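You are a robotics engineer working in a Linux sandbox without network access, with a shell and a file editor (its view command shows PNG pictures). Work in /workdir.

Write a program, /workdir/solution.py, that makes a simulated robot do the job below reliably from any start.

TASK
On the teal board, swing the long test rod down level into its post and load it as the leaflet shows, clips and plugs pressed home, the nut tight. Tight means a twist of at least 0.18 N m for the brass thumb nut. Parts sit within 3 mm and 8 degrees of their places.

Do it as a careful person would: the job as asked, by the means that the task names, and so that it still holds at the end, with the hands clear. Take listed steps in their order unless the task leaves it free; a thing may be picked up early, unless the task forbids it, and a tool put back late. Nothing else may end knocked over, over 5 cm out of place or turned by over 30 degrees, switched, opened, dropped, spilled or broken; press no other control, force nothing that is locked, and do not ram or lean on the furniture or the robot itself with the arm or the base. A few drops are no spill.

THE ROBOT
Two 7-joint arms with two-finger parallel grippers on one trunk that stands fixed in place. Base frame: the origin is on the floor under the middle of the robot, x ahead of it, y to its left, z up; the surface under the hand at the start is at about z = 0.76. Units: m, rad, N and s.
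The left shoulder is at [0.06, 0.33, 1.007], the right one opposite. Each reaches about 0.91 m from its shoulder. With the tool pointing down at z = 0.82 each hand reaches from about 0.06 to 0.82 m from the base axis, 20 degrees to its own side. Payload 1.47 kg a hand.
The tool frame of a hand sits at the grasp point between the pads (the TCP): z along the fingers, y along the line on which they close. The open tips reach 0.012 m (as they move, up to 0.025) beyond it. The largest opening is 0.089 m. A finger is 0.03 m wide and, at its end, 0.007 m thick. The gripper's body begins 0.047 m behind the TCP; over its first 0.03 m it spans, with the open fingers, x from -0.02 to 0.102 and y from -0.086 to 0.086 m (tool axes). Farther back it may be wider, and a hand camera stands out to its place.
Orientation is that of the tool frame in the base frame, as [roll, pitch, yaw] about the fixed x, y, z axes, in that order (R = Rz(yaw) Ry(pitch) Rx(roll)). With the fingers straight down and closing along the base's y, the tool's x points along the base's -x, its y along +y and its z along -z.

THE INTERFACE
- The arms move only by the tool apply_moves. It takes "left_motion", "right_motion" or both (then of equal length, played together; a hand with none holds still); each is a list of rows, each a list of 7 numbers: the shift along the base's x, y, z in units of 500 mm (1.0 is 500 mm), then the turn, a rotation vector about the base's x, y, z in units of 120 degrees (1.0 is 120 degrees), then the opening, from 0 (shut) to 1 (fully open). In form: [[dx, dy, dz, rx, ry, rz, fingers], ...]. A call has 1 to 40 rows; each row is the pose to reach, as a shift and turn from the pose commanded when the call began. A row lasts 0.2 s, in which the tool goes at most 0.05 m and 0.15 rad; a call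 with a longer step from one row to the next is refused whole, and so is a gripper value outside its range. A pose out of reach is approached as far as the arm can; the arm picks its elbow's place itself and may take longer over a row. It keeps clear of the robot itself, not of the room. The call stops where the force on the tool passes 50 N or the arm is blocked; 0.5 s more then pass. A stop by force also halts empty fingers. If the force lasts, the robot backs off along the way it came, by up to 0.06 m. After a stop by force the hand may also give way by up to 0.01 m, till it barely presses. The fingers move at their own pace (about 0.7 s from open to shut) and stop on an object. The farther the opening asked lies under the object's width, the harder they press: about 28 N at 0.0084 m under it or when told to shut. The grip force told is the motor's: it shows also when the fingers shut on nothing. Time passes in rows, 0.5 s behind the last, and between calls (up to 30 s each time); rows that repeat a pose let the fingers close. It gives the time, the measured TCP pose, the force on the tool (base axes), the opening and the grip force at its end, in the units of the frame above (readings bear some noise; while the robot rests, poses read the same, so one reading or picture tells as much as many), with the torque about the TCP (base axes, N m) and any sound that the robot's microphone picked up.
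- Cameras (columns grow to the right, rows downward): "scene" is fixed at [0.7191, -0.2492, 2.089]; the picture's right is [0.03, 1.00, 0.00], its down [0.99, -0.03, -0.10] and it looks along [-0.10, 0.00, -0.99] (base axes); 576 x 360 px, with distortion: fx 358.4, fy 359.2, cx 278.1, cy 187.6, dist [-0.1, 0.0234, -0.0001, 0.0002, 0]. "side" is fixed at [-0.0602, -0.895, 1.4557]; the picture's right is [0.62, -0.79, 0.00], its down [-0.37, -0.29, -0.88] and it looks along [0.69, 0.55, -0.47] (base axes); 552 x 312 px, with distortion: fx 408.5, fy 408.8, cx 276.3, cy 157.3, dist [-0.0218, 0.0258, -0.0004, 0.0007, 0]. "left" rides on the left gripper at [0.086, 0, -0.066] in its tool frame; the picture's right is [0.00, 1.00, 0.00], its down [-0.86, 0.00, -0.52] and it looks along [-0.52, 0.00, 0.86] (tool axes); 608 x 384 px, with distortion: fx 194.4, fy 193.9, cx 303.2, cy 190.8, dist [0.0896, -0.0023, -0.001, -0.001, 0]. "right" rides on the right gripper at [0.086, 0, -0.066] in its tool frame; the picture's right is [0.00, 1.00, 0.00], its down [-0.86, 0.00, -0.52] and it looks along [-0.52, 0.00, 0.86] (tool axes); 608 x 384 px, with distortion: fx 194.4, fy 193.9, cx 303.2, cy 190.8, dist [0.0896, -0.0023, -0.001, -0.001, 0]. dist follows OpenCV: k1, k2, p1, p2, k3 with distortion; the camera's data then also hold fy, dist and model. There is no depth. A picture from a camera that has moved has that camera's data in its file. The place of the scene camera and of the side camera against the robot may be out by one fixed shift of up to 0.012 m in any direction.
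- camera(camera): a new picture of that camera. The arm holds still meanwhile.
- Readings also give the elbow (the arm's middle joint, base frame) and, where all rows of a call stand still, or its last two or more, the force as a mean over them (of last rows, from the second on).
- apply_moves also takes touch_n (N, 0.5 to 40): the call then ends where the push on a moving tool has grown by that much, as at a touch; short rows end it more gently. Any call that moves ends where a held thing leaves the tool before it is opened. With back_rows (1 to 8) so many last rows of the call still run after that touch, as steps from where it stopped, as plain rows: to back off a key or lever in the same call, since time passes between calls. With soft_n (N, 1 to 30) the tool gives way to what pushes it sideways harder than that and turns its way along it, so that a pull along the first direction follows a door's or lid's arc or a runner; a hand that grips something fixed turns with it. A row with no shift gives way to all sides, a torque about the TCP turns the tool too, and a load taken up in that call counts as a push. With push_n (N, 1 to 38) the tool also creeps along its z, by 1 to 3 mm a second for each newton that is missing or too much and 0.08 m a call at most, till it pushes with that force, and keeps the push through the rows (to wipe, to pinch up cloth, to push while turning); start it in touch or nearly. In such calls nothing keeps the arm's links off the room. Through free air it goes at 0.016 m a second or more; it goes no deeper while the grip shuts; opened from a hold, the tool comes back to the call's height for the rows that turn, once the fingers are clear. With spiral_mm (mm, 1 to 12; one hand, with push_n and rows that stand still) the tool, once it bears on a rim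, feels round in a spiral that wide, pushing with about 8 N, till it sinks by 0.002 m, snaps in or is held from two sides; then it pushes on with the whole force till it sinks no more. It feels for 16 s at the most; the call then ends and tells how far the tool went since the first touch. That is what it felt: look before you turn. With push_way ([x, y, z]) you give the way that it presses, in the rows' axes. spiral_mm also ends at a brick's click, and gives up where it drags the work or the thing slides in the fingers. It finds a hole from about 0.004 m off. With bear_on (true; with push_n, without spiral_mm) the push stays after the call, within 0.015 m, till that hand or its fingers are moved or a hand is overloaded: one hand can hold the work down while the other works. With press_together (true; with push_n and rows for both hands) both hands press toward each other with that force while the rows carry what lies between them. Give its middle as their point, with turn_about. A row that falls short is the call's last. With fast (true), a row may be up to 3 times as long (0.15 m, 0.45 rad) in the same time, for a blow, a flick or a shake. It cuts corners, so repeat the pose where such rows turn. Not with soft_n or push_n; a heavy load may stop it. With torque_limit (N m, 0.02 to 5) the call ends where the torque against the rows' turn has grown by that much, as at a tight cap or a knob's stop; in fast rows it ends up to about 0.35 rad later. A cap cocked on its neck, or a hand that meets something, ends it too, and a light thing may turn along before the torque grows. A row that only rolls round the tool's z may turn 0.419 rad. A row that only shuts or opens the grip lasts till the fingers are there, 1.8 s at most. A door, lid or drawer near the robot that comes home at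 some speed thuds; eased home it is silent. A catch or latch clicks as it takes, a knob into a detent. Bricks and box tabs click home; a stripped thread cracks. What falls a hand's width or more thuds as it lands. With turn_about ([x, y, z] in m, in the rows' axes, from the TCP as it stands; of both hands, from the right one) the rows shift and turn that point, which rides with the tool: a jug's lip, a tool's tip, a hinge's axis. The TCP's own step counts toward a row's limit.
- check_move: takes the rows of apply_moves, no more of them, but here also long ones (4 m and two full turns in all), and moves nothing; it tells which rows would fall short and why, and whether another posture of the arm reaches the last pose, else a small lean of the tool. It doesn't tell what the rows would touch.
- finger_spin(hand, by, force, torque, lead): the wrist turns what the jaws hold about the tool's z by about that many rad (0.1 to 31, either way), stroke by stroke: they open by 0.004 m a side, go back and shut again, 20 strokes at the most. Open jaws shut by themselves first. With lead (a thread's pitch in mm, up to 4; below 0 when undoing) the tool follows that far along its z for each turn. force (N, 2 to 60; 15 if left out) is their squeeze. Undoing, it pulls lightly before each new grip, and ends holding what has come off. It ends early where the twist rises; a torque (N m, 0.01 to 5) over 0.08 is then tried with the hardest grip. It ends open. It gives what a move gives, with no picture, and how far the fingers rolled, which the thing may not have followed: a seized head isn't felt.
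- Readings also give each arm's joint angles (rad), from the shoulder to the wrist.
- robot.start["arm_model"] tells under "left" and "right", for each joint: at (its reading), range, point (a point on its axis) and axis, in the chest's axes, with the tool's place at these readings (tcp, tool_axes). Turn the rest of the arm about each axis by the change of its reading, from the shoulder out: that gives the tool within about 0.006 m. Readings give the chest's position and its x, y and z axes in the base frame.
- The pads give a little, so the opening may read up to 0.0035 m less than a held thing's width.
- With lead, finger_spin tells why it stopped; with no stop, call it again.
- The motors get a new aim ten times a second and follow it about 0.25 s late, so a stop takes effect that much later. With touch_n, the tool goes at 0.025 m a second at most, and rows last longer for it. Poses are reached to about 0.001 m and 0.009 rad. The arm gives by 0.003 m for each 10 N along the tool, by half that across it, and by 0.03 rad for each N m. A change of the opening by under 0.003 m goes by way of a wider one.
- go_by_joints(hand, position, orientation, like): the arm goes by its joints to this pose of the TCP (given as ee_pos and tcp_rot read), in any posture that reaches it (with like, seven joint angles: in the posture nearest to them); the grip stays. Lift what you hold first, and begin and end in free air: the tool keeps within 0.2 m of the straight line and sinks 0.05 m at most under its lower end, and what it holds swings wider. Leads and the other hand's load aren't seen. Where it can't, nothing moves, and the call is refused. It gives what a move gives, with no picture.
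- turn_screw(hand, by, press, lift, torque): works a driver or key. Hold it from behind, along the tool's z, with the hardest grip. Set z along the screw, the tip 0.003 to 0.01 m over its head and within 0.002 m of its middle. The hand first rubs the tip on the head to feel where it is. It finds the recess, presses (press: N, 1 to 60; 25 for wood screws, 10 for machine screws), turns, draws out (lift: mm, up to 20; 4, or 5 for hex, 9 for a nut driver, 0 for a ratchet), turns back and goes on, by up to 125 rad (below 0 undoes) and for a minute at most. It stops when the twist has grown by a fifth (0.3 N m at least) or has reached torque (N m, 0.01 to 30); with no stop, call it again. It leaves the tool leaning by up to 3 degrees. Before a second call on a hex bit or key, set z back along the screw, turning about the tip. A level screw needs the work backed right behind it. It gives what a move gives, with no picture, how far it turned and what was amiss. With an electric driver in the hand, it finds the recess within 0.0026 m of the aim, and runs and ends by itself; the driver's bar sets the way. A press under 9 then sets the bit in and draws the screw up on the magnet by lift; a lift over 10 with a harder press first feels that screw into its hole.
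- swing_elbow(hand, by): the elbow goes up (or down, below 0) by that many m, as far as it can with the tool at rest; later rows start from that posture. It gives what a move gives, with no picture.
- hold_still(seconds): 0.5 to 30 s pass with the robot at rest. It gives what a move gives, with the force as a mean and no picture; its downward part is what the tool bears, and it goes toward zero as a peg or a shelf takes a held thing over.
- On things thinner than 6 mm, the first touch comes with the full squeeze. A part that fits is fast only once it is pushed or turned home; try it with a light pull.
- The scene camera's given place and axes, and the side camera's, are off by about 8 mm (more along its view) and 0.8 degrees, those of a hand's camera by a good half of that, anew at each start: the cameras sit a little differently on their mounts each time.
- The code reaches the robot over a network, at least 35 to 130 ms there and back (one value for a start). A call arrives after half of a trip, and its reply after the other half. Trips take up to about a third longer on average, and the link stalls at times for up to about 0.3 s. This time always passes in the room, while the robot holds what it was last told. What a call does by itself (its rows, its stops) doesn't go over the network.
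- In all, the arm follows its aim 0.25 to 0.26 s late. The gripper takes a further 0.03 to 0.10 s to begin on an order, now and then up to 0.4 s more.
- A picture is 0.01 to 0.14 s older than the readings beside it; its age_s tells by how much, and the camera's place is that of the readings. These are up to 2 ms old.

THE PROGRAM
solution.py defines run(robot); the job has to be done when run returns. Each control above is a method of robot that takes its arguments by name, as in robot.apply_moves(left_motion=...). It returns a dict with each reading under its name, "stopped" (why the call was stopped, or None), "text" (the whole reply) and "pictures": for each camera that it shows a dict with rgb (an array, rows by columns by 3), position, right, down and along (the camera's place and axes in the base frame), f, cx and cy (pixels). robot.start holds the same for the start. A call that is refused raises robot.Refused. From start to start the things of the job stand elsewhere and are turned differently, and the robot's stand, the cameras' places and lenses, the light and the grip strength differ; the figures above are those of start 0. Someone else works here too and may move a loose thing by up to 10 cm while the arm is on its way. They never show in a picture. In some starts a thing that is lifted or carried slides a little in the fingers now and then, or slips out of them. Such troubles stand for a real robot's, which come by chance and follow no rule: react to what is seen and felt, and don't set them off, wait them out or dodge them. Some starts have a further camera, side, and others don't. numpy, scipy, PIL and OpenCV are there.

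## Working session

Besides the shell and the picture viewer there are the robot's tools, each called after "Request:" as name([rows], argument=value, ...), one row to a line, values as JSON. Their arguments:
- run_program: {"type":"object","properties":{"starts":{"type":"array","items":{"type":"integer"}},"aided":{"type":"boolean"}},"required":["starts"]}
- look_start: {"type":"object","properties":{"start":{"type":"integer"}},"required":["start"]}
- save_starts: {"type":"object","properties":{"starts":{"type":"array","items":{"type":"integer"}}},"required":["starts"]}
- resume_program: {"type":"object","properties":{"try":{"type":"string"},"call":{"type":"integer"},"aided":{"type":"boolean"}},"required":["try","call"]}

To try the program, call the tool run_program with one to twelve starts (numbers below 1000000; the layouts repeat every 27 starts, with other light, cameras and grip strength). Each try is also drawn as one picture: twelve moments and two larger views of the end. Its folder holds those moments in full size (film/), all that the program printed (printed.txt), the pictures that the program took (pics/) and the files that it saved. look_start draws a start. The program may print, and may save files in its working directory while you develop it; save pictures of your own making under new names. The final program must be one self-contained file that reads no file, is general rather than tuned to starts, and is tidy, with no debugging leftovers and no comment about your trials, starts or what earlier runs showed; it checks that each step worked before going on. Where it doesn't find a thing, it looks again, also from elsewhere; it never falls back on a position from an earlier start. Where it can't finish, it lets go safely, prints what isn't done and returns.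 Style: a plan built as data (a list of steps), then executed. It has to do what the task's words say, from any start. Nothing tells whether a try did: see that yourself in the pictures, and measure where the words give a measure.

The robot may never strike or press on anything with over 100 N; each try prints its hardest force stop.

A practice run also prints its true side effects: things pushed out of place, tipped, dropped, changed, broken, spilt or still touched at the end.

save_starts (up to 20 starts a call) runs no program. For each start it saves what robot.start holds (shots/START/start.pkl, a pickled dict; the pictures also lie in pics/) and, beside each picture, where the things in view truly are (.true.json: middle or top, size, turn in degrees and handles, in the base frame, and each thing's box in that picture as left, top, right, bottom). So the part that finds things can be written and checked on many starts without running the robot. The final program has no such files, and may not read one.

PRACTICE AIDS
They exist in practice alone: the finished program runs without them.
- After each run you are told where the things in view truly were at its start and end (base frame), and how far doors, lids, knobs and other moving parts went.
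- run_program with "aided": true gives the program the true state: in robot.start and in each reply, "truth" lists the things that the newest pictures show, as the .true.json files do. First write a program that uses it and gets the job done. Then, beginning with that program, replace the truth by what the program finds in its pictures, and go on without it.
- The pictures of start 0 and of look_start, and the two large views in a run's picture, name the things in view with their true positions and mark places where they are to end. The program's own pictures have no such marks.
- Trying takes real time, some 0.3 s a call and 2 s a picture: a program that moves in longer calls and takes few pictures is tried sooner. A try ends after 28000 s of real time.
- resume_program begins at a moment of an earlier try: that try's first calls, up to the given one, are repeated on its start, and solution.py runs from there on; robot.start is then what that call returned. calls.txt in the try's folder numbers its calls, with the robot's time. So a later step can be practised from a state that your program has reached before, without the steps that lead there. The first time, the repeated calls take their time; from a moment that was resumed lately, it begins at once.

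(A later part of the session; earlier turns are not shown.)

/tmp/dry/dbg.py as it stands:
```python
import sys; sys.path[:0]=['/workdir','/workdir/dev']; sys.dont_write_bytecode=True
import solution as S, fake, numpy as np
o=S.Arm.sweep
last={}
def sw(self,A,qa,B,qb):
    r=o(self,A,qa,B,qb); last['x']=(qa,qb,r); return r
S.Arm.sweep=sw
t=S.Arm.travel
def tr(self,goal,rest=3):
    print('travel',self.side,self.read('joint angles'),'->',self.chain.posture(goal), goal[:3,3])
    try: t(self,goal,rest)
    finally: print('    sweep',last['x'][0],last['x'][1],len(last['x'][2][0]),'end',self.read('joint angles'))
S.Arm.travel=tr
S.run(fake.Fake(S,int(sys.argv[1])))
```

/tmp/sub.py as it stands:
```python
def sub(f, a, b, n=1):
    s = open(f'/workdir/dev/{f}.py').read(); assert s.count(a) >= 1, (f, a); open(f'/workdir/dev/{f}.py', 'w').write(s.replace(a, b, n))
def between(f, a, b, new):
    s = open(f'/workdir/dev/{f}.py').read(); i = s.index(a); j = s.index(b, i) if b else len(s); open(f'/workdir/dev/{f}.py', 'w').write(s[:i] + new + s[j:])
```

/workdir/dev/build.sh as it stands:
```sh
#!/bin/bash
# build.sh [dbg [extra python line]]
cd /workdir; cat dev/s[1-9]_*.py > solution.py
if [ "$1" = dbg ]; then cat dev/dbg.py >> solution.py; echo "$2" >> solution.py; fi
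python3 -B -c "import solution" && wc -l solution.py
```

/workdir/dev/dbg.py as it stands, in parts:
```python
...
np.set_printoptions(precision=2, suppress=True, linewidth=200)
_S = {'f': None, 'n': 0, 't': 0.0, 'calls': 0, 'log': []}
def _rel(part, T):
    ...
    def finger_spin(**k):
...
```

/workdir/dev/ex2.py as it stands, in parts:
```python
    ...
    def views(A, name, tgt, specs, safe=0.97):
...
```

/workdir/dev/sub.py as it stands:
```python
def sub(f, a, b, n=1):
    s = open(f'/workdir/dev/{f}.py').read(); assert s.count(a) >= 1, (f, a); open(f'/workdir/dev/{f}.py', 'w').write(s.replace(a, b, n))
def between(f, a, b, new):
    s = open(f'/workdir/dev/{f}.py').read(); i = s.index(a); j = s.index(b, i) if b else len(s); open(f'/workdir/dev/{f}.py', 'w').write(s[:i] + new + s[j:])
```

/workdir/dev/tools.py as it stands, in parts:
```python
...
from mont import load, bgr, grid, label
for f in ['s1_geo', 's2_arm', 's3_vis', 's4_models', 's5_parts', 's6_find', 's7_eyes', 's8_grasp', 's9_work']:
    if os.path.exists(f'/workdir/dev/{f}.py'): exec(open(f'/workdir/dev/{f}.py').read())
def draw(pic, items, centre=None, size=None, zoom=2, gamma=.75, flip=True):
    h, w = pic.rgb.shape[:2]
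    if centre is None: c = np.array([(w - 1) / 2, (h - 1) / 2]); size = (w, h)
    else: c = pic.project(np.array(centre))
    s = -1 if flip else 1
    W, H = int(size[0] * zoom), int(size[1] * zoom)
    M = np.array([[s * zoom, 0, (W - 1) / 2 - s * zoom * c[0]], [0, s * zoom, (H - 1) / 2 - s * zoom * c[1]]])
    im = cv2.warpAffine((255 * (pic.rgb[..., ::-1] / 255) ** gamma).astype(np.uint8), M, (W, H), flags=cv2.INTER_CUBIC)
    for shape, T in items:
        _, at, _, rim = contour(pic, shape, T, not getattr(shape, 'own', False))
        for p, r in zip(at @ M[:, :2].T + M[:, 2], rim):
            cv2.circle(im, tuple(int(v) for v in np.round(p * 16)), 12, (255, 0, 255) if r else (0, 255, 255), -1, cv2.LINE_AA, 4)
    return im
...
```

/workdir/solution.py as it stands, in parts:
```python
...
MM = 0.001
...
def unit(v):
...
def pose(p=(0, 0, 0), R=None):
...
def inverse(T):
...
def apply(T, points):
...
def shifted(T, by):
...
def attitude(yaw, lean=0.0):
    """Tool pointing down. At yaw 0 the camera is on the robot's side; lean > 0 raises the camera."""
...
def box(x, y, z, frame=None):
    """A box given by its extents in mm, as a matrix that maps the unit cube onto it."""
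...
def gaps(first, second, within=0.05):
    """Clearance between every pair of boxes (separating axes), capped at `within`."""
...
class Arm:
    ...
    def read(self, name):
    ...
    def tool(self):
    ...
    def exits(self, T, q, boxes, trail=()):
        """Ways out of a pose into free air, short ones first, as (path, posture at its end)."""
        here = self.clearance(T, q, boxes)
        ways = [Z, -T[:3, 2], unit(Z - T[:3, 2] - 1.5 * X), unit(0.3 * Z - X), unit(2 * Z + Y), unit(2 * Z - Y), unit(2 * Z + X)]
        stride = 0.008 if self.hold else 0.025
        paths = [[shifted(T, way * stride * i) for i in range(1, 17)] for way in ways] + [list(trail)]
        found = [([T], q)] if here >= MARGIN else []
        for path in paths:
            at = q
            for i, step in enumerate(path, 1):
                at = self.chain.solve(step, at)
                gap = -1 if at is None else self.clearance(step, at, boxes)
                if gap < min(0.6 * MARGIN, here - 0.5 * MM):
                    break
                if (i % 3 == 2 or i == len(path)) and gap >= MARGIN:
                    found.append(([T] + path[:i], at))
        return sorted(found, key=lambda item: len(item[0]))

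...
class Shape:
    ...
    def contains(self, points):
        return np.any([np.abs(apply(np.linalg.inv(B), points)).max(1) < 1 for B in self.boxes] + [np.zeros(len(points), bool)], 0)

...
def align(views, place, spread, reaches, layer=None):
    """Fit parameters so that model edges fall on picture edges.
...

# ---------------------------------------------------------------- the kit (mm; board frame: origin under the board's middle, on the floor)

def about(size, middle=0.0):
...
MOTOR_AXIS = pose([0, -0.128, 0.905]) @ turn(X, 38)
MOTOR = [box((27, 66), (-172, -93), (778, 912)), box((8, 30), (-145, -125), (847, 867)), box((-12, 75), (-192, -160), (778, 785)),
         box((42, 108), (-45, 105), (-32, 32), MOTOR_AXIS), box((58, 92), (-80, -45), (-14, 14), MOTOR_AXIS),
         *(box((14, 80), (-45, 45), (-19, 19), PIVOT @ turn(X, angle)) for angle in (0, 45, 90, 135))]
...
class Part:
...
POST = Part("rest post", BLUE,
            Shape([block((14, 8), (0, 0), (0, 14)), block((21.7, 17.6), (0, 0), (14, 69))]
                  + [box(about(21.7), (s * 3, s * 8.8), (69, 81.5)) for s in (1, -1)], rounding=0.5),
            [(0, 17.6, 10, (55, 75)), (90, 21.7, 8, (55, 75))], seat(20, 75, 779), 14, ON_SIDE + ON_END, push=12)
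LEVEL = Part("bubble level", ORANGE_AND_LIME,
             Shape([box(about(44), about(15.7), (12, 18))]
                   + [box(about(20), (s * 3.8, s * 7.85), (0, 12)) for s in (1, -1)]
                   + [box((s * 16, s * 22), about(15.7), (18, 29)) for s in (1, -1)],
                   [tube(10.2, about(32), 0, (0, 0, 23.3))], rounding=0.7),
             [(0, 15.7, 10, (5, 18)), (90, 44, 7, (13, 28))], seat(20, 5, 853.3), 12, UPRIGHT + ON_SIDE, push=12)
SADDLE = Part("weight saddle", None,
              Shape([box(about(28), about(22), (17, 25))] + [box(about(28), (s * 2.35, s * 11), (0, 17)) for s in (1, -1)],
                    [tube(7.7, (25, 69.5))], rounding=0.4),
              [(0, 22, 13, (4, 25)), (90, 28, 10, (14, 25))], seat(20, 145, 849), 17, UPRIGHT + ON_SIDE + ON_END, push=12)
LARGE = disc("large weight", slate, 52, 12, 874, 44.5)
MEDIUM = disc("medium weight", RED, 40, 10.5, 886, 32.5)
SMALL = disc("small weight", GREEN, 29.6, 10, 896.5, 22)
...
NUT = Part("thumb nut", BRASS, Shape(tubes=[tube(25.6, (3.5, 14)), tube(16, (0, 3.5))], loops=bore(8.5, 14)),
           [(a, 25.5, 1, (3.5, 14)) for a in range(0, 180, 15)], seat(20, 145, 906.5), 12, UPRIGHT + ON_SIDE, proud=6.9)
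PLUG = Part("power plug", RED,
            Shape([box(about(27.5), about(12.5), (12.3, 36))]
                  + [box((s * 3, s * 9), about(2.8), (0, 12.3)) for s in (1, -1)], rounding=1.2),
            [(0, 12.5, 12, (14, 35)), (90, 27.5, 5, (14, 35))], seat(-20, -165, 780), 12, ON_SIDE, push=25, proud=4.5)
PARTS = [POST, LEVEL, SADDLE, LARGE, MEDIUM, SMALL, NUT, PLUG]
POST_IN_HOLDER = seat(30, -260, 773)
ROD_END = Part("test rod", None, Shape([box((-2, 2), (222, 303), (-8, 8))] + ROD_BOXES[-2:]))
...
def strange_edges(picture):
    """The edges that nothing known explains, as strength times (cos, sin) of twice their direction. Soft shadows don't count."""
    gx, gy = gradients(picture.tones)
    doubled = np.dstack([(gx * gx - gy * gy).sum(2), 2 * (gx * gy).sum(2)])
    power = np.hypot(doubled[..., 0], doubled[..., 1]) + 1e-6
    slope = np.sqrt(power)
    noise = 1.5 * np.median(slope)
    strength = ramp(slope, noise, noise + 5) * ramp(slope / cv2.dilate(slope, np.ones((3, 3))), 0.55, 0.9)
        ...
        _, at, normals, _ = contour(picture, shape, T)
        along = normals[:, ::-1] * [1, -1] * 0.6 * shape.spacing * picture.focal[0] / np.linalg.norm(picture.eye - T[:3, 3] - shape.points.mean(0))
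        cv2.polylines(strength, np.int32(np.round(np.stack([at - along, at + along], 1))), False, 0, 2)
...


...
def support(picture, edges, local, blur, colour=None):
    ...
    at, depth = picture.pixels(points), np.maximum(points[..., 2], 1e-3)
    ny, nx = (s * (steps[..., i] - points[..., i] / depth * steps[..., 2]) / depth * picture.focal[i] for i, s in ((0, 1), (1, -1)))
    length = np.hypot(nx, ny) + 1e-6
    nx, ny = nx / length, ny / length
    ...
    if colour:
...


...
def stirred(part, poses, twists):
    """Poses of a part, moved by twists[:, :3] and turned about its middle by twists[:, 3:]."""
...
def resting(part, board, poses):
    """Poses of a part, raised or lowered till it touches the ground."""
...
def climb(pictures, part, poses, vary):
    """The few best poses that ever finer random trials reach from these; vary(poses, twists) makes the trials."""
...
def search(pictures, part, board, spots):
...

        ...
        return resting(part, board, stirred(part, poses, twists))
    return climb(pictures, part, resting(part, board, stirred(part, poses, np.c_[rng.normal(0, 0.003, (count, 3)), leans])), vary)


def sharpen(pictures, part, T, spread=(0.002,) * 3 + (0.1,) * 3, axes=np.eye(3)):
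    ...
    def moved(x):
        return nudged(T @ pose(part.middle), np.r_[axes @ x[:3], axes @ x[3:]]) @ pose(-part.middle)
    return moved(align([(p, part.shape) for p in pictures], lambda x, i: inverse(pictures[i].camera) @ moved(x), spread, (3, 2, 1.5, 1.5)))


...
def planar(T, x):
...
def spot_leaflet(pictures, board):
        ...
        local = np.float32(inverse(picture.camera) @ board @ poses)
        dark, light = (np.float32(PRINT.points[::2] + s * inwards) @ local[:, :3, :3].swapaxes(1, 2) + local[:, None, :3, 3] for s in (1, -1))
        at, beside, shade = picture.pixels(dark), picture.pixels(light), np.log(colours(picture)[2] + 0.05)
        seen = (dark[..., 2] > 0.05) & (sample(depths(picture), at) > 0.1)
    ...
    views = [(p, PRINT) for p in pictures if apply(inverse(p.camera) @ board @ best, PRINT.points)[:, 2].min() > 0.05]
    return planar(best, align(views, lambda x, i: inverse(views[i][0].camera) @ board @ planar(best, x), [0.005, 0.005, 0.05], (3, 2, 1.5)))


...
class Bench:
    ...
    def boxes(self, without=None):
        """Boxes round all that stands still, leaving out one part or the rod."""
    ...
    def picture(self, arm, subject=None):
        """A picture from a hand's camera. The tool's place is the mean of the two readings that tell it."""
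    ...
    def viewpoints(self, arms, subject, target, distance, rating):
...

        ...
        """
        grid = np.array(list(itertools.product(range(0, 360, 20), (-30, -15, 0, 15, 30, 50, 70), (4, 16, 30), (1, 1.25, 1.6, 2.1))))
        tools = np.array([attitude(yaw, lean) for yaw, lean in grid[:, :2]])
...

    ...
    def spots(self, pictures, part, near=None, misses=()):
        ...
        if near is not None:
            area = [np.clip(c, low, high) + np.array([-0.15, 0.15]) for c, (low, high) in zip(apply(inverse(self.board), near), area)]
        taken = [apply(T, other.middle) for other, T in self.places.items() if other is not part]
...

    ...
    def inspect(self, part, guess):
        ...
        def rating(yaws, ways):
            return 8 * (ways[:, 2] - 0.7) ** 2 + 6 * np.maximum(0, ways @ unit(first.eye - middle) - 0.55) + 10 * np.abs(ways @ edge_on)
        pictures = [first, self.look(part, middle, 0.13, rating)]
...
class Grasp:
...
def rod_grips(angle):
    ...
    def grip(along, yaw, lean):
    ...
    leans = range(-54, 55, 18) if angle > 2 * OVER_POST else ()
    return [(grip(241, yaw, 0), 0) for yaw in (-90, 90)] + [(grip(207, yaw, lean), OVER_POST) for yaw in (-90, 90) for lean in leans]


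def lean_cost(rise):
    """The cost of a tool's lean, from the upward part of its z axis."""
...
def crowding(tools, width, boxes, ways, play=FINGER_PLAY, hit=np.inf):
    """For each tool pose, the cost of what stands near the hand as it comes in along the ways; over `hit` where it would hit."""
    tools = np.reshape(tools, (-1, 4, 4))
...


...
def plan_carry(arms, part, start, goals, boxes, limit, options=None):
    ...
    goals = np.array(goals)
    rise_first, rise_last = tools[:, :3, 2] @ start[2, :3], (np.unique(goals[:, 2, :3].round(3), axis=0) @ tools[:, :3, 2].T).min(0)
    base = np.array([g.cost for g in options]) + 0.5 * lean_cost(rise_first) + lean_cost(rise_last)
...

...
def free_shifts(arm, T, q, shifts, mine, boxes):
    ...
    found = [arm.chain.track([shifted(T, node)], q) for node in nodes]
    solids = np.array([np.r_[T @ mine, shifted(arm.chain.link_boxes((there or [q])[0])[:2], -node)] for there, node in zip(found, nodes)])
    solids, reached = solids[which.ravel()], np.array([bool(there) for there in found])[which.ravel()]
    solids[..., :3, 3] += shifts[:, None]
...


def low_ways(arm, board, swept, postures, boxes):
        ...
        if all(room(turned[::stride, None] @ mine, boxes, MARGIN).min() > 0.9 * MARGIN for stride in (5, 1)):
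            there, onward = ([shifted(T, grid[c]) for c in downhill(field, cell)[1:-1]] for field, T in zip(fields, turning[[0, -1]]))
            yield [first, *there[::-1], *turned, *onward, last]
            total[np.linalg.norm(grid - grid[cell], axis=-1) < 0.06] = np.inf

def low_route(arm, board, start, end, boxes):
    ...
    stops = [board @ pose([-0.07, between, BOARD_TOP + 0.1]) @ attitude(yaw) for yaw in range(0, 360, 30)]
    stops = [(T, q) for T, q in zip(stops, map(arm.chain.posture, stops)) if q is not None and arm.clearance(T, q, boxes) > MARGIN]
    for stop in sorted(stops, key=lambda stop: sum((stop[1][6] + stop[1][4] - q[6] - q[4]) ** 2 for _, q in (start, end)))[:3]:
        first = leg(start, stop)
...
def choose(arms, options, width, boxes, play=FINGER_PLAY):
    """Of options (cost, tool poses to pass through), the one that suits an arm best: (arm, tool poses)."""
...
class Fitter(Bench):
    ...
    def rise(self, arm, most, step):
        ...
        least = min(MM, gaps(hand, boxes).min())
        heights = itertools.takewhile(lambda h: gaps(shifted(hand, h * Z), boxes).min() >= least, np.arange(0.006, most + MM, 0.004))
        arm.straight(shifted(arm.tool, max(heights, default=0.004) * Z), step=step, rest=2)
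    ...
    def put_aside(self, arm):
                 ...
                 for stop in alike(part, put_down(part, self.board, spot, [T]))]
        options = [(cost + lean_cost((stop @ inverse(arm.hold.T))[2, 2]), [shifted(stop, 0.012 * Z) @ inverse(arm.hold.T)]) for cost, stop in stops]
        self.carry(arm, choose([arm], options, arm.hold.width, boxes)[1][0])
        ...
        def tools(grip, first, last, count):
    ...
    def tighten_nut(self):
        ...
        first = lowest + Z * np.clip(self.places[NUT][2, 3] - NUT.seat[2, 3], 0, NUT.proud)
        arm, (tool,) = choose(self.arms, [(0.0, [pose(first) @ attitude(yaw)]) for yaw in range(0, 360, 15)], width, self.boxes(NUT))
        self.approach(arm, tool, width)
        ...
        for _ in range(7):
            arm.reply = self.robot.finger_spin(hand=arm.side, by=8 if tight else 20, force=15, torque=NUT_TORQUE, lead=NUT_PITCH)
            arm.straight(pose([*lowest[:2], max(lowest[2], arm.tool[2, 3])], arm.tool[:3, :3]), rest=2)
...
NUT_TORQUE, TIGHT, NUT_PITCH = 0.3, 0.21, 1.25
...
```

```bash
cd /workdir; cat > /tmp/e.py <<'E'
exec(open('/workdir/dev/sub.py').read())
sub('s5_parts', "PARTS = [POST, LEVEL, SADDLE, LARGE, MEDIUM, SMALL, NUT, PLUG]\n", "")
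sub('tools', "def draw(pic,", "PARTS = [POST, LEVEL, SADDLE, LARGE, MEDIUM, SMALL, NUT, PLUG]\ndef draw(pic,")
sub('dbg', "_S = {'f'", "PARTS = [POST, LEVEL, SADDLE, LARGE, MEDIUM, SMALL, NUT, PLUG]\n_S = {'f'")
sub('s2_arm', "ways = [Z, -T[:3, 2], unit(Z - T[:3, 2] - 1.5 * X), unit(0.3 * Z - X), unit(2 * Z + Y), unit(2 * Z - Y), unit(2 * Z + X)]", "ways = unit([Z, -T[:3, 2], Z - T[:3, 2] - 1.5 * X, 0.3 * Z - X, 2 * Z + Y, 2 * Z - Y, 2 * Z + X])")
sub('s3_vis', "        return np.any([np.abs(apply(np.linalg.inv(B), points)).max(1) < 1 for B in self.boxes] + [np.zeros(len(points), bool)], 0)", "        within = [np.abs(apply(np.linalg.inv(B), points)).max(1) < 1 for B in self.boxes]\n        return np.any(within + [np.zeros(len(points), bool)], 0)")
sub('s4_models', " the kit (mm; board frame: origin under the board's middle, on the floor)\n", " the kit\n# Sizes are in mm. The board's frame has its origin on the floor under the board's middle, and x away from the robot.\n")
sub('s4_models', "(847, 867)), box((-12, 75)", "(847, 867)),\n         box((-12, 75)")
sub('s6_find', '''"""The edges that nothing known explains, as strength times (cos, sin) of twice their direction. Soft shadows don't count."""''', '''"""The sharp edges that nothing known explains, as strength times (cos, sin) of twice their direction."""''')
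sub('s6_find', "        along = normals[:, ::-1] * [1, -1] * 0.6 * shape.spacing * picture.focal[0] / np.linalg.norm(picture.eye - T[:3, 3] - shape.points.mean(0))", "        distance = np.linalg.norm(picture.eye - T[:3, 3] - shape.points.mean(0))\n        along = normals[:, ::-1] * [1, -1] * 0.6 * shape.spacing * picture.focal[0] / distance")
sub('s6_find', "/ depth * picture.focal[i] for i, s in", "/ depth * picture.focal[i]\n              for i, s in")
sub('s6_find', "    return climb(pictures, part, resting(part, board, stirred(part, poses, np.c_[rng.normal(0, 0.003, (count, 3)), leans])), vary)", "    poses = stirred(part, poses, np.c_[rng.normal(0, 0.003, (count, 3)), leans])\n    return climb(pictures, part, resting(part, board, poses), vary)")
sub('s6_find', "    return moved(align([(p, part.shape) for p in pictures], lambda", "    views = [(picture, part.shape) for picture in pictures]\n    return moved(align(views, lambda")
sub('s7_eyes', "+ local[:, None, :3, 3] for s in (1, -1))", "+ local[:, None, :3, 3]\n                       for s in (1, -1))")
sub('s7_eyes', "    return planar(best, align(views, lambda x, i: inverse(views[i][0].camera) @ board @ planar(best, x), [0.005, 0.005, 0.05], (3, 2, 1.5)))", "    return planar(best, align(views, lambda x, i: inverse(views[i][0].camera) @ board @ planar(best, x),\n                              [0.005, 0.005, 0.05], (3, 2, 1.5)))")
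sub('s7_eyes', "        grid = np.array(list(itertools.product(range(0, 360, 20), (-30, -15, 0, 15, 30, 50, 70), (4, 16, 30), (1, 1.25, 1.6, 2.1))))", "        leans, slants, ranges = (-30, -15, 0, 15, 30, 50, 70), (4, 16, 30), (1, 1.25, 1.6, 2.1)\n        grid = np.array(list(itertools.product(range(0, 360, 20), leans, slants, ranges)))")
sub('s7_eyes', "            area = [np.clip(c, low, high) + np.array([-0.15, 0.15]) for c, (low, high) in zip(apply(inverse(self.board), near), area)]", "            centre = apply(inverse(self.board), near)\n            area = [np.clip(c, low, high) + np.array([-0.15, 0.15]) for c, (low, high) in zip(centre, area)]")
sub('s7_eyes', "            return 8 * (ways[:, 2] - 0.7) ** 2 + 6 * np.maximum(0, ways @ unit(first.eye - middle) - 0.55) + 10 * np.abs(ways @ edge_on)", "            like_first = np.maximum(0, ways @ unit(first.eye - middle) - 0.55)\n            return 8 * (ways[:, 2] - 0.7) ** 2 + 6 * like_first + 10 * np.abs(ways @ edge_on)")
sub('s8_grasp', "    return [(grip(241, yaw, 0), 0) for yaw in (-90, 90)] + [(grip(207", "    square = [(grip(241, yaw, 0), 0) for yaw in (-90, 90)]\n    return square + [(grip(207")
sub('s8_grasp', '''the cost of what stands near the hand as it comes in along the ways; over `hit` where it would hit."""''', '''the cost of what stands near the hand as it comes in along the ways; over `hit` if it hits."""''')
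sub('s8_grasp', "    rise_first, rise_last = tools[:, :3, 2] @ start[2, :3], (np.unique", "    rise_first = tools[:, :3, 2] @ start[2, :3]\n    rise_last = (np.unique")
sub('s8_grasp', "-node)] for there, node in zip(found, nodes)])", "-node)]\n                       for there, node in zip(found, nodes)])")
sub('s8_grasp', "[1:-1]] for field, T in zip(fields", "[1:-1]]\n                             for field, T in zip(fields")
sub('s8_grasp', "map(arm.chain.posture, stops)) if q is not None", "map(arm.chain.posture, stops))\n             if q is not None")
sub('s9_work', "        heights = itertools.takewhile(lambda h: gaps(shifted(hand, h * Z), boxes).min() >= least, np.arange(0.006, most + MM, 0.004))", "        heights = np.arange(0.006, most + MM, 0.004)\n        heights = itertools.takewhile(lambda h: gaps(shifted(hand, h * Z), boxes).min() >= least, heights)")
sub('s9_work', "        options = [(cost + lean_cost((stop @ inverse(arm.hold.T))[2, 2]), [shifted(stop, 0.012 * Z) @ inverse(arm.hold.T)]) for cost, stop in stops]", "        tools = [(cost, shifted(stop, 0.012 * Z) @ inverse(arm.hold.T)) for cost, stop in stops]\n        options = [(cost + lean_cost(tool[2, 2]), [tool]) for cost, tool in tools]")
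sub('s9_work', "        arm, (tool,) = choose(self.arms, [(0.0, [pose(first) @ attitude(yaw)]) for yaw in range(0, 360, 15)], width, self.boxes(NUT))", "        options = [(0.0, [pose(first) @ attitude(yaw)]) for yaw in range(0, 360, 15)]\n        arm, (tool,) = choose(self.arms, options, width, self.boxes(NUT))")
sub('s9_work', "            arm.reply = self.robot.finger_spin(hand=arm.side, by=8 if tight else 20, force=15, torque=NUT_TORQUE, lead=NUT_PITCH)", "            angle = 8 if tight else 20\n            arm.reply = self.robot.finger_spin(hand=arm.side, by=angle, force=15, torque=NUT_TORQUE, lead=NUT_PITCH)")
E
python3 /tmp/e.py; dev/build.sh; awk 'length > 128' solution.py | wc -l; cp solution.py dev/sol_026.py; ls dev/fake*.py
```

```text
2105 solution.py
0
dev/fake.py
```

Request:
run_program(starts=[217,227,230,234,236,222,228,238,241,218])

```text
start 217: the program ran to its end; ended at 1435 s after 580 calls; force stops 0; side effects: none; picture: runs/026_start217/film.png
truly, at the start (base frame, m): large test weight middle [0.534, 0.29, 0.778], turned -13.0 degrees; medium test weight middle [0.453, 0.334, 0.765], turned 63.0 degrees; small test weight middle [0.416, -0.032, 0.777], turned 85.0 degrees; forked rest post middle [0.525, -0.29, 0.814], turned -90.0 degrees; weight saddle middle [0.631, 0.199, 0.807], turned 76.0 degrees; brass thumb nut middle [0.346, 0.114, 0.772], turned -112.0 degrees; clip-on bubble level middle [0.61, -0.312, 0.786], turned -14.0 degrees; power link plug middle [0.534, -0.379, 0.774], turned 141.0 degrees; long test rod middle [0.515, -0.08, 0.977], turned to 54.8 degrees (shut 0.0, open 55.0); torque stand middle [0.53, -0.03, 0.882], turned -90.0 degrees; torque test kit board middle [0.495, -0.03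, 0.775], turned -90.0 degrees
truly, at the end (base frame, m): large test weight middle [0.515, 0.115, 0.879], turned -8.0 degrees; medium test weight middle [0.516, 0.115, 0.891], turned -129.0 degrees; small test weight middle [0.515, 0.116, 0.901], turned -32.0 degrees; forked rest post middle [0.515, 0.045, 0.82], turned 90.0 degrees; weight saddle middle [0.515, 0.115, 0.884], turned -90.0 degrees; brass thumb nut middle [0.515, 0.115, 0.913], turned 89.0 degrees; clip-on bubble level middle [0.515, -0.025, 0.868], turned -90.0 degrees; power link plug middle [0.475, -0.195, 0.798], turned -91.0 degrees
truly, parts that move: long test rod turns from 0 (shut) to 55 (open) degrees: 54.8 at the start, -0.1 to 54.8 on the way, -0.1 at the end; red motor switch turns from -12 (shut) to 12 (open) degrees: 12 at the start, 12 to 12 on the way, 12 at the end; yellow pointer turns from 0 (shut) to 140 (open) degrees: 97 at the start, 97 to 97 on the way, 97 at the end
done: find the board and the parts
trouble (press the rest post into its socket): the rest post slipped out of the fingers
trouble (press the rest post into its socket): the rest post slipped out of the fingers
done: press the rest post into its socket
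done: swing the rod down into the post
done: clip the bubble level onto the rod
done: clip the saddle onto the rod's end
done: put the large weight on the saddle
trouble (put the medium weight on it): the medium weight slipped out of the fingers
trouble (put the medium weight on it): the medium weight slipped out of the fingers
done: put the medium weight on it
done: put the small weight on it
done: put the thumb nut on the pin
done: tighten the thumb nut
done: press the power plug into its socket
done: take the hands clear

start 227: the program ran to its end; ended at 1252 s after 491 calls; force stops 1, the hardest at 59 N; side effects: none; picture: runs/026_start227/film.png
truly, at the start (base frame, m): large test weight middle [0.441, -0.076, 0.778], turned 155.0 degrees; medium test weight middle [0.527, 0.295, 0.765], turned 65.0 degrees; small test weight middle [0.39, -0.192, 0.765], turned -57.0 degrees; forked rest post middle [0.575, -0.34, 0.814], turned -90.0 degrees; weight saddle middle [0.508, 0.162, 0.807], turned -85.0 degrees; brass thumb nut middle [0.407, 0.141, 0.779], turned 25.0 degrees; clip-on bubble level middle [0.479, -0.443, 0.768], turned -3.0 degrees; power link plug middle [0.601, -0.434, 0.778], turned 1.0 degrees; long test rod middle [0.565, -0.13, 0.977], turned to 54.8 degrees (shut 0.0, open 55.0); torque test kit board middle [0.545, -0.08, 0.775], turned -90.0 degrees; torque stand middle [0.58, -0.08, 0.882], turned -90.0 degrees
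truly, at the end (base frame, m): large test weight middle [0.566, 0.065, 0.879], turned 27.0 degrees; medium test weight middle [0.565, 0.065, 0.891], turned 120.0 degrees; small test weight middle [0.565, 0.065, 0.901], turned 94.0 degrees; forked rest post middle [0.565, -0.005, 0.82], turned 90.0 degrees; weight saddle middle [0.565, 0.065, 0.884], turned 90.0 degrees; brass thumb nut middle [0.565, 0.065, 0.913], turned -44.0 degrees; clip-on bubble level middle [0.565, -0.075, 0.868], turned 90.0 degrees; power link plug middle [0.525, -0.245, 0.799], turned -89.0 degrees
truly, parts that move: long test rod turns from 0 (shut) to 55 (open) degrees: 54.8 at the start, -0.1 to 54.8 on the way, -0.1 at the end; red motor switch turns from -12 (shut) to 12 (open) degrees: 12 at the start, 12 to 12 on the way, 12 at the end; yellow pointer turns from 0 (shut) to 140 (open) degrees: 97 at the start, 97 to 97 on the way, 97 at the end
done: find the board and the parts
done: press the rest post into its socket
done: swing the rod down into the post
done: clip the bubble level onto the rod
trouble (clip the saddle onto the rod's end): the weight saddle has turned in the fingers
done: clip the saddle onto the rod's end
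done: put the large weight on the saddle
done: put the medium weight on it
done: put the small weight on it
done: put the thumb nut on the pin
done: tighten the thumb nut
trouble (press the power plug into its socket): the power plug slipped out of the fingers
done: press the power plug into its socket
done: take the hands clear

start 230: the program ran to its end; ended at 1275 s after 476 calls; force stops 0; side effects: none; picture: runs/026_start230/film.png
truly, at the start (base frame, m): large test weight middle [0.521, 0.314, 0.778], turned -49.0 degrees; medium test weight middle [0.421, 0.307, 0.777], turned -25.0 degrees; small test weight middle [0.411, 0.122, 0.777], turned -132.0 degrees; forked rest post middle [0.575, -0.24, 0.814], turned -90.0 degrees; weight saddle middle [0.674, 0.327, 0.807], turned -95.0 degrees; brass thumb nut middle [0.393, -0.289, 0.773], turned 90.0 degrees; clip-on bubble level middle [0.42, 0.058, 0.786], turned 36.0 degrees; power link plug middle [0.512, -0.313, 0.778], turned 32.0 degrees; long test rod middle [0.565, -0.03, 0.977], turned to 54.8 degrees (shut 0.0, open 55.0); torque stand middle [0.58, 0.02, 0.882], turned -90.0 degrees; torque test kit board middle [0.545, 0.02, 0.775], turned -90.0 degrees
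truly, at the end (base frame, m): large test weight middle [0.566, 0.165, 0.879], turned -76.0 degrees; medium test weight middle [0.565, 0.165, 0.891], turned 54.0 degrees; small test weight middle [0.565, 0.164, 0.901], turned 105.0 degrees; forked rest post middle [0.565, 0.095, 0.82], turned -90.0 degrees; weight saddle middle [0.565, 0.165, 0.884], turned 90.0 degrees; brass thumb nut middle [0.565, 0.165, 0.913], turned -56.0 degrees; clip-on bubble level middle [0.565, 0.025, 0.868], turned -90.0 degrees; power link plug middle [0.525, -0.146, 0.798], turned 90.0 degrees
truly, parts that move: long test rod turns from 0 (shut) to 55 (open) degrees: 54.8 at the start, -0.1 to 54.8 on the way, -0.1 at the end; red motor switch turns from -12 (shut) to 12 (open) degrees: 12 at the start, 12 to 12 on the way, 12 at the end; yellow pointer turns from 0 (shut) to 140 (open) degrees: 97 at the start, 97 to 97 on the way, 97 at the end
done: find the board and the parts
done: press the rest post into its socket
done: swing the rod down into the post
done: clip the bubble level onto the rod
done: clip the saddle onto the rod's end
done: put the large weight on the saddle
done: put the medium weight on it
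done: put the small weight on it
done: put the thumb nut on the pin
done: tighten the thumb nut
done: press the power plug into its socket
done: take the hands clear

start 234: the program ran to its end; ended at 1456 s after 548 calls; force stops 1, the hardest at 65 N; side effects: none; picture: runs/026_start234/film.png
truly, at the start (base frame, m): large test weight middle [0.452, 0.16, 0.778], turned 56.0 degrees; medium test weight middle [0.628, 0.388, 0.765], turned 83.0 degrees; small test weight middle [0.398, -0.009, 0.773], turned -30.0 degrees; forked rest post middle [0.575, -0.24, 0.814], turned -90.0 degrees; weight saddle middle [0.424, 0.29, 0.807], turned 19.0 degrees; brass thumb nut middle [0.45, 0.084, 0.779], turned -104.0 degrees; clip-on bubble level middle [0.52, -0.258, 0.786], turned 176.0 degrees; power link plug middle [0.616, -0.222, 0.778], turned 129.0 degrees; long test rod middle [0.565, -0.03, 0.977], turned to 54.8 degrees (shut 0.0, open 55.0); torque stand middle [0.58, 0.02, 0.882], turned -90.0 degrees; torque test kit board middle [0.545, 0.02, 0.775], turned -90.0 degrees; red motor switch middle [0.738, -0.211, 0.878], turned to 12.0 degrees (shut -12.0, open 12.0); black switch box middle [0.738, -0.21, 0.865], turned -90.0 degrees
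truly, at the end (base frame, m): large test weight middle [0.564, 0.165, 0.879], turned -76.0 degrees; medium test weight middle [0.565, 0.165, 0.891], turned -16.0 degrees; small test weight middle [0.565, 0.164, 0.901], turned -33.0 degrees; forked rest post middle [0.565, 0.095, 0.82], turned 89.0 degrees; weight saddle middle [0.565, 0.165, 0.884], turned -90.0 degrees; brass thumb nut middle [0.565, 0.165, 0.913], turned -103.0 degrees; clip-on bubble level middle [0.565, 0.025, 0.868], turned -90.0 degrees; power link plug middle [0.525, -0.146, 0.798], turned 90.0 degrees
truly, parts that move: long test rod turns from 0 (shut) to 55 (open) degrees: 54.8 at the start, -0.1 to 54.8 on the way, -0.1 at the end; red motor switch turns from -12 (shut) to 12 (open) degrees: 12 at the start, 12 to 12 on the way, 12 at the end; yellow pointer turns from 0 (shut) to 140 (open) degrees: 97 at the start, 97 to 97 on the way, 97 at the end
done: find the board and the parts
trouble (press the rest post into its socket): the rest post slipped out of the fingers
done: press the rest post into its socket
done: swing the rod down into the post
done: clip the bubble level onto the rod
trouble (clip the saddle onto the rod's end): the weight saddle has turned in the fingers
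done: clip the saddle onto the rod's end
done: put the large weight on the saddle
done: put the medium weight on it
done: put the small weight on it
done: put the thumb nut on the pin
done: tighten the thumb nut
done: press the power plug into its socket
done: take the hands clear

start 236: the program ran to its end; ended at 1358 s after 533 calls; force stops 0; side effects: none; picture: runs/026_start236/film.png
truly, at the start (base frame, m): large test weight middle [0.378, -0.001, 0.778], turned 103.0 degrees; medium test weight middle [0.518, 0.244, 0.777], turned -38.0 degrees; small test weight middle [0.41, -0.11, 0.777], turned 117.0 degrees; forked rest post middle [0.525, -0.34, 0.814], turned -90.0 degrees; weight saddle middle [0.436, 0.143, 0.807], turned -174.0 degrees; brass thumb nut middle [0.605, -0.347, 0.779], turned -81.0 degrees; clip-on bubble level middle [0.366, -0.173, 0.786], turned -16.0 degrees; power link plug middle [0.39, -0.358, 0.778], turned 38.0 degrees; long test rod middle [0.515, -0.13, 0.977], turned to 54.8 degrees (shut 0.0, open 55.0); torque stand middle [0.53, -0.08, 0.882], turned -90.0 degrees; torque test kit board middle [0.495, -0.08, 0.775], turned -90.0 degrees
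truly, at the end (base frame, m): large test weight middle [0.515, 0.064, 0.879], turned 158.0 degrees; medium test weight middle [0.516, 0.065, 0.891], turned -67.0 degrees; small test weight middle [0.515, 0.065, 0.901], turned -121.0 degrees; forked rest post middle [0.515, -0.005, 0.82], turned 90.0 degrees; weight saddle middle [0.515, 0.065, 0.884], turned -90.0 degrees; brass thumb nut middle [0.515, 0.065, 0.913], turned 24.0 degrees; clip-on bubble level middle [0.515, -0.075, 0.868], turned 90.0 degrees; power link plug middle [0.475, -0.246, 0.798], turned 91.0 degrees
truly, parts that move: long test rod turns from 0 (shut) to 55 (open) degrees: 54.8 at the start, -0.1 to 54.8 on the way, -0.1 at the end; red motor switch turns from -12 (shut) to 12 (open) degrees: 12 at the start, 12 to 12 on the way, 12 at the end; yellow pointer turns from 0 (shut) to 140 (open) degrees: 97 at the start, 97 to 97 on the way, 97 at the end
done: find the board and the parts
done: press the rest post into its socket
done: swing the rod down into the post
done: clip the bubble level onto the rod
trouble (clip the saddle onto the rod's end): the weight saddle slipped out of the fingers
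done: clip the saddle onto the rod's end
trouble (put the large weight on the saddle): the large weight slipped out of the fingers
done: put the large weight on the saddle
done: put the medium weight on it
done: put the small weight on it
done: put the thumb nut on the pin
done: tighten the thumb nut
trouble (press the power plug into its socket): the power plug slipped out of the fingers
trouble (press the power plug into its socket): the power plug slipped out of the fingers
done: press the power plug into its socket
done: take the hands clear

start 222: the program ran to its end; ended at 1333 s after 500 calls; force stops 0; side effects: none; picture: runs/026_start222/film.png
truly, at the start (base frame, m): large test weight middle [0.389, 0.192, 0.778], turned -18.0 degrees; medium test weight middle [0.366, -0.066, 0.777], turned 42.0 degrees; small test weight middle [0.599, 0.258, 0.777], turned -112.0 degrees; forked rest post middle [0.525, -0.29, 0.814], turned -90.0 degrees; weight saddle middle [0.699, -0.035, 0.771], turned 83.0 degrees; brass thumb nut middle [0.337, 0.015, 0.767], turned -87.0 degrees; clip-on bubble level middle [0.45, -0.405, 0.768], turned -145.0 degrees; power link plug middle [0.428, -0.135, 0.78], turned -64.0 degrees; long test rod middle [0.515, -0.08, 0.977], turned to 54.8 degrees (shut 0.0, open 55.0); torque stand middle [0.53, -0.03, 0.882], turned -90.0 degrees; torque test kit board middle [0.495, -0.03, 0.775], turned -90.0 degrees; red motor switch middle [0.688, -0.261, 0.878], turned to 12.0 degrees (shut -12.0, open 12.0); black switch box middle [0.688, -0.26, 0.865], turned -90.0 degrees
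truly, at the end (base frame, m): large test weight middle [0.515, 0.115, 0.879], turned 78.0 degrees; medium test weight middle [0.515, 0.115, 0.891], turned 180.0 degrees; small test weight middle [0.515, 0.114, 0.901], turned -26.0 degrees; forked rest post middle [0.515, 0.045, 0.82], turned -89.0 degrees; weight saddle middle [0.515, 0.115, 0.884], turned 90.0 degrees; brass thumb nut middle [0.515, 0.115, 0.913], turned 108.0 degrees; clip-on bubble level middle [0.515, -0.025, 0.868], turned -90.0 degrees; power link plug middle [0.475, -0.196, 0.798], turned 90.0 degrees
truly, parts that move: long test rod turns from 0 (shut) to 55 (open) degrees: 54.8 at the start, -0.1 to 54.8 on the way, -0.1 at the end; red motor switch turns from -12 (shut) to 12 (open) degrees: 12 at the start, 12 to 12 on the way, 12 at the end; yellow pointer turns from 0 (shut) to 140 (open) degrees: 97 at the start, 97 to 97 on the way, 97 at the end
done: find the board and the parts
done: press the rest post into its socket
done: swing the rod down into the post
done: clip the bubble level onto the rod
done: clip the saddle onto the rod's end
done: put the large weight on the saddle
done: put the medium weight on it
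trouble (put the small weight on it): the small weight slipped out of the fingers
trouble (put the small weight on it): the small weight slipped out of the fingers
done: put the small weight on it
done: put the thumb nut on the pin
done: tighten the thumb nut
done: press the power plug into its socket
done: take the hands clear

start 228: the program ran to its end; ended at 998 s after 374 calls; force stops 0; side effects: none; picture: runs/026_start228/film.png
truly, at the start (base frame, m): large test weight middle [0.493, 0.345, 0.766], turned 166.0 degrees; medium test weight middle [0.621, 0.252, 0.777], turned -133.0 degrees; small test weight middle [0.35, -0.245, 0.774], turned 103.0 degrees; forked rest post middle [0.525, -0.29, 0.814], turned -90.0 degrees; weight saddle middle [0.373, 0.246, 0.807], turned -2.0 degrees; brass thumb nut middle [0.395, -0.007, 0.779], turned 86.0 degrees; clip-on bubble level middle [0.411, 0.094, 0.786], turned -94.0 degrees; power link plug middle [0.504, -0.39, 0.778], turned 154.0 degrees; long test rod middle [0.515, -0.08, 0.977], turned to 54.8 degrees (shut 0.0, open 55.0); torque stand middle [0.53, -0.03, 0.882], turned -90.0 degrees; torque test kit board middle [0.495, -0.03, 0.775], turned -90.0 degrees; red motor switch middle [0.688, -0.26, 0.878], turned to 12.0 degrees (shut -12.0, open 12.0); black switch box middle [0.688, -0.26, 0.865], turned -90.0 degrees; red battery lead middle [0.743, -0.1, 0.88]
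truly, at the end (base frame, m): large test weight middle [0.516, 0.115, 0.879], turned -148.0 degrees; medium test weight middle [0.515, 0.115, 0.891], turned -25.0 degrees; small test weight middle [0.515, 0.114, 0.901], turned 62.0 degrees; forked rest post middle [0.515, 0.045, 0.82], turned -90.0 degrees; weight saddle middle [0.515, 0.115, 0.884], turned -90.0 degrees; brass thumb nut middle [0.515, 0.115, 0.913], turned 152.0 degrees; clip-on bubble level middle [0.515, -0.025, 0.868], turned 90.0 degrees; power link plug middle [0.475, -0.195, 0.798], turned -91.0 degrees
truly, parts that move: long test rod turns from 0 (shut) to 55 (open) degrees: 54.8 at the start, -0.1 to 54.8 on the way, -0.1 at the end; red motor switch turns from -12 (shut) to 12 (open) degrees: 12 at the start, 12 to 12 on the way, 12 at the end; yellow pointer turns from 0 (shut) to 140 (open) degrees: 97 at the start, 97 to 97 on the way, 97 at the end
done: find the board and the parts
done: press the rest post into its socket
done: swing the rod down into the post
done: clip the bubble level onto the rod
done: clip the saddle onto the rod's end
done: put the large weight on the saddle
done: put the medium weight on it
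done: put the small weight on it
done: put the thumb nut on the pin
done: tighten the thumb nut
done: press the power plug into its socket
done: take the hands clear

start 238: the program ran to its end; ended at 1143 s after 437 calls; force stops 0; side effects: none; picture: runs/026_start238/film.png
truly, at the start (base frame, m): large test weight middle [0.531, 0.287, 0.766], turned -27.0 degrees; medium test weight middle [0.684, 0.262, 0.773], turned -40.0 degrees; small test weight middle [0.485, 0.191, 0.777], turned -51.0 degrees; forked rest post middle [0.625, -0.34, 0.814], turned -90.0 degrees; weight saddle middle [0.678, 0.151, 0.807], turned 42.0 degrees; brass thumb nut middle [0.701, -0.304, 0.779], turned 179.0 degrees; clip-on bubble level middle [0.623, -0.434, 0.774], turned -112.0 degrees; power link plug middle [0.58, -0.374, 0.778], turned 115.0 degrees; long test rod middle [0.615, -0.13, 0.977], turned to 54.8 degrees (shut 0.0, open 55.0); torque stand middle [0.63, -0.08, 0.882], turned -90.0 degrees
truly, at the end (base frame, m): large test weight middle [0.615, 0.065, 0.879], turned 30.0 degrees; medium test weight middle [0.615, 0.065, 0.891], turned -162.0 degrees; small test weight middle [0.615, 0.064, 0.901], turned -79.0 degrees; forked rest post middle [0.615, -0.005, 0.82], turned -90.0 degrees; weight saddle middle [0.615, 0.065, 0.884], turned 90.0 degrees; brass thumb nut middle [0.615, 0.065, 0.913], turned 173.0 degrees; clip-on bubble level middle [0.615, -0.075, 0.868], turned 90.0 degrees; power link plug middle [0.575, -0.246, 0.799], turned 92.0 degrees
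truly, parts that move: long test rod turns from 0 (shut) to 55 (open) degrees: 54.8 at the start, -0.1 to 54.8 on the way, -0.1 at the end; red motor switch turns from -12 (shut) to 12 (open) degrees: 12 at the start, 12 to 12 on the way, 12 at the end; yellow pointer turns from 0 (shut) to 140 (open) degrees: 97 at the start, 97 to 97 on the way, 97 at the end
done: find the board and the parts
done: press the rest post into its socket
done: swing the rod down into the post
done: clip the bubble level onto the rod
done: clip the saddle onto the rod's end
done: put the large weight on the saddle
done: put the medium weight on it
done: put the small weight on it
done: put the thumb nut on the pin
done: tighten the thumb nut
trouble (press the power plug into its socket): the power plug is no longer where it was
done: press the power plug into its socket
done: take the hands clear

start 241: the program ran to its end; ended at 1484 s after 534 calls; force stops 0; side effects: none; picture: runs/026_start241/film.png
truly, at the start (base frame, m): large test weight middle [0.523, 0.246, 0.766], turned -71.0 degrees; medium test weight middle [0.346, -0.045, 0.773], turned -104.0 degrees; small test weight middle [0.401, 0.069, 0.777], turned -23.0 degrees; forked rest post middle [0.525, -0.39, 0.814], turned -90.0 degrees; weight saddle middle [0.625, 0.155, 0.807], turned 16.0 degrees; brass thumb nut middle [0.553, -0.477, 0.767], turned 163.0 degrees; clip-on bubble level middle [0.352, -0.477, 0.768], turned -3.0 degrees; power link plug middle [0.558, -0.438, 0.778], turned -18.0 degrees; long test rod middle [0.515, -0.18, 0.977], turned to 54.8 degrees (shut 0.0, open 55.0); torque stand middle [0.53, -0.13, 0.882], turned -90.0 degrees; torque test kit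 board middle [0.495, -0.13, 0.775], turned -90.0 degrees; red motor switch middle [0.688, -0.361, 0.878], turned to 12.0 degrees (shut -12.0, open 12.0)
truly, at the end (base frame, m): large test weight middle [0.514, 0.015, 0.879], turned -169.0 degrees; medium test weight middle [0.515, 0.015, 0.891], turned -143.0 degrees; small test weight middle [0.515, 0.015, 0.901], turned 38.0 degrees; forked rest post middle [0.515, -0.055, 0.82], turned -90.0 degrees; weight saddle middle [0.515, 0.015, 0.884], turned 90.0 degrees; brass thumb nut middle [0.515, 0.015, 0.913], turned 80.0 degrees; clip-on bubble level middle [0.515, -0.125, 0.868], turned 90.0 degrees; power link plug middle [0.476, -0.296, 0.799], turned 91.0 degrees
truly, parts that move: long test rod turns from 0 (shut) to 55 (open) degrees: 54.8 at the start, -0.1 to 54.8 on the way, -0.1 at the end; red motor switch turns from -12 (shut) to 12 (open) degrees: 12 at the start, 12 to 12 on the way, 12 at the end; yellow pointer turns from 0 (shut) to 140 (open) degrees: 97 at the start, 97 to 97 on the way, 97 at the end
done: find the board and the parts
trouble (press the rest post into its socket): the rest post slipped out of the fingers
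done: press the rest post into its socket
done: swing the rod down into the post
done: clip the bubble level onto the rod
done: clip the saddle onto the rod's end
done: put the large weight on the saddle
done: put the medium weight on it
done: put the small weight on it
done: put the thumb nut on the pin
done: tighten the thumb nut
done: press the power plug into its socket
done: take the hands clear

start 218: the program ran to its end; ended at 1173 s after 441 calls; force stops 0; side effects: none; picture: runs/026_start218/film.png
truly, at the start (base frame, m): large test weight middle [0.484, 0.314, 0.778], turned -165.0 degrees; medium test weight middle [0.404, 0.119, 0.777], turned 127.0 degrees; small test weight middle [0.392, 0.317, 0.777], turned 134.0 degrees; forked rest post middle [0.525, -0.24, 0.814], turned -90.0 degrees; weight saddle middle [0.552, 0.348, 0.807], turned -21.0 degrees; brass thumb nut middle [0.551, -0.283, 0.779], turned 169.0 degrees; clip-on bubble level middle [0.383, -0.027, 0.786], turned -21.0 degrees; power link plug middle [0.57, -0.203, 0.778], turned -99.0 degrees; long test rod middle [0.515, -0.03, 0.977], turned to 54.8 degrees (shut 0.0, open 55.0); torque stand middle [0.53, 0.02, 0.882], turned -90.0 degrees; torque test leaflet middle [0.78, 0.31, 0.893], turned -90.0 degrees
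truly, at the end (base frame, m): large test weight middle [0.516, 0.165, 0.879], turned -165.0 degrees; medium test weight middle [0.515, 0.165, 0.891], turned -119.0 degrees; small test weight middle [0.515, 0.164, 0.901], turned 77.0 degrees; forked rest post middle [0.515, 0.095, 0.82], turned -90.0 degrees; weight saddle middle [0.515, 0.165, 0.884], turned -90.0 degrees; brass thumb nut middle [0.515, 0.165, 0.913], turned 45.0 degrees; clip-on bubble level middle [0.515, 0.025, 0.868], turned -90.0 degrees; power link plug middle [0.475, -0.146, 0.798], turned 90.0 degrees
truly, parts that move: long test rod turns from 0 (shut) to 55 (open) degrees: 54.8 at the start, -0.1 to 54.8 on the way, -0.1 at the end; red motor switch turns from -12 (shut) to 12 (open) degrees: 12 at the start, 12 to 12 on the way, 12 at the end; yellow pointer turns from 0 (shut) to 140 (open) degrees: 97 at the start, 97 to 97 on the way, 97 at the end
done: find the board and the parts
done: press the rest post into its socket
done: swing the rod down into the post
done: clip the bubble level onto the rod
done: clip the saddle onto the rod's end
done: put the large weight on the saddle
done: put the medium weight on it
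done: put the small weight on it
done: put the thumb nut on the pin
done: tighten the thumb nut
done: press the power plug into its socket
done: take the hands clear
```

```bash
cd /workdir; for r in 227 234; do ls runs/026_start$r; ls runs/026_start$r/pics | head -4; grep -n -i -B3 -A6 "force\|stop" runs/026_start$r/calls.txt | head -40; cat runs/026_start$r/printed.txt | head -20; done
```

```text
calls.txt
film
film.png
pics
printed.txt
solution.py
000_left.json
000_left.png
000_right.json
000_right.png
done: find the board and the parts
done: press the rest post into its socket
done: swing the rod down into the post
done: clip the bubble level onto the rod
trouble (clip the saddle onto the rod's end): the weight saddle has turned in the fingers
done: clip the saddle onto the rod's end
done: put the large weight on the saddle
done: put the medium weight on it
done: put the small weight on it
done: put the thumb nut on the pin
done: tighten the thumb nut
trouble (press the power plug into its socket): the power plug slipped out of the fingers
done: press the power plug into its socket
done: take the hands clear
calls.txt
film
film.png
pics
printed.txt
solution.py
000_left.json
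000_left.png
000_right.json
000_right.png
done: find the board and the parts
trouble (press the rest post into its socket): the rest post slipped out of the fingers
done: press the rest post into its socket
done: swing the rod down into the post
done: clip the bubble level onto the rod
trouble (clip the saddle onto the rod's end): the weight saddle has turned in the fingers
done: clip the saddle onto the rod's end
done: put the large weight on the saddle
done: put the medium weight on it
done: put the small weight on it
done: put the thumb nut on the pin
done: tighten the thumb nut
done: press the power plug into its socket
done: take the hands clear
```

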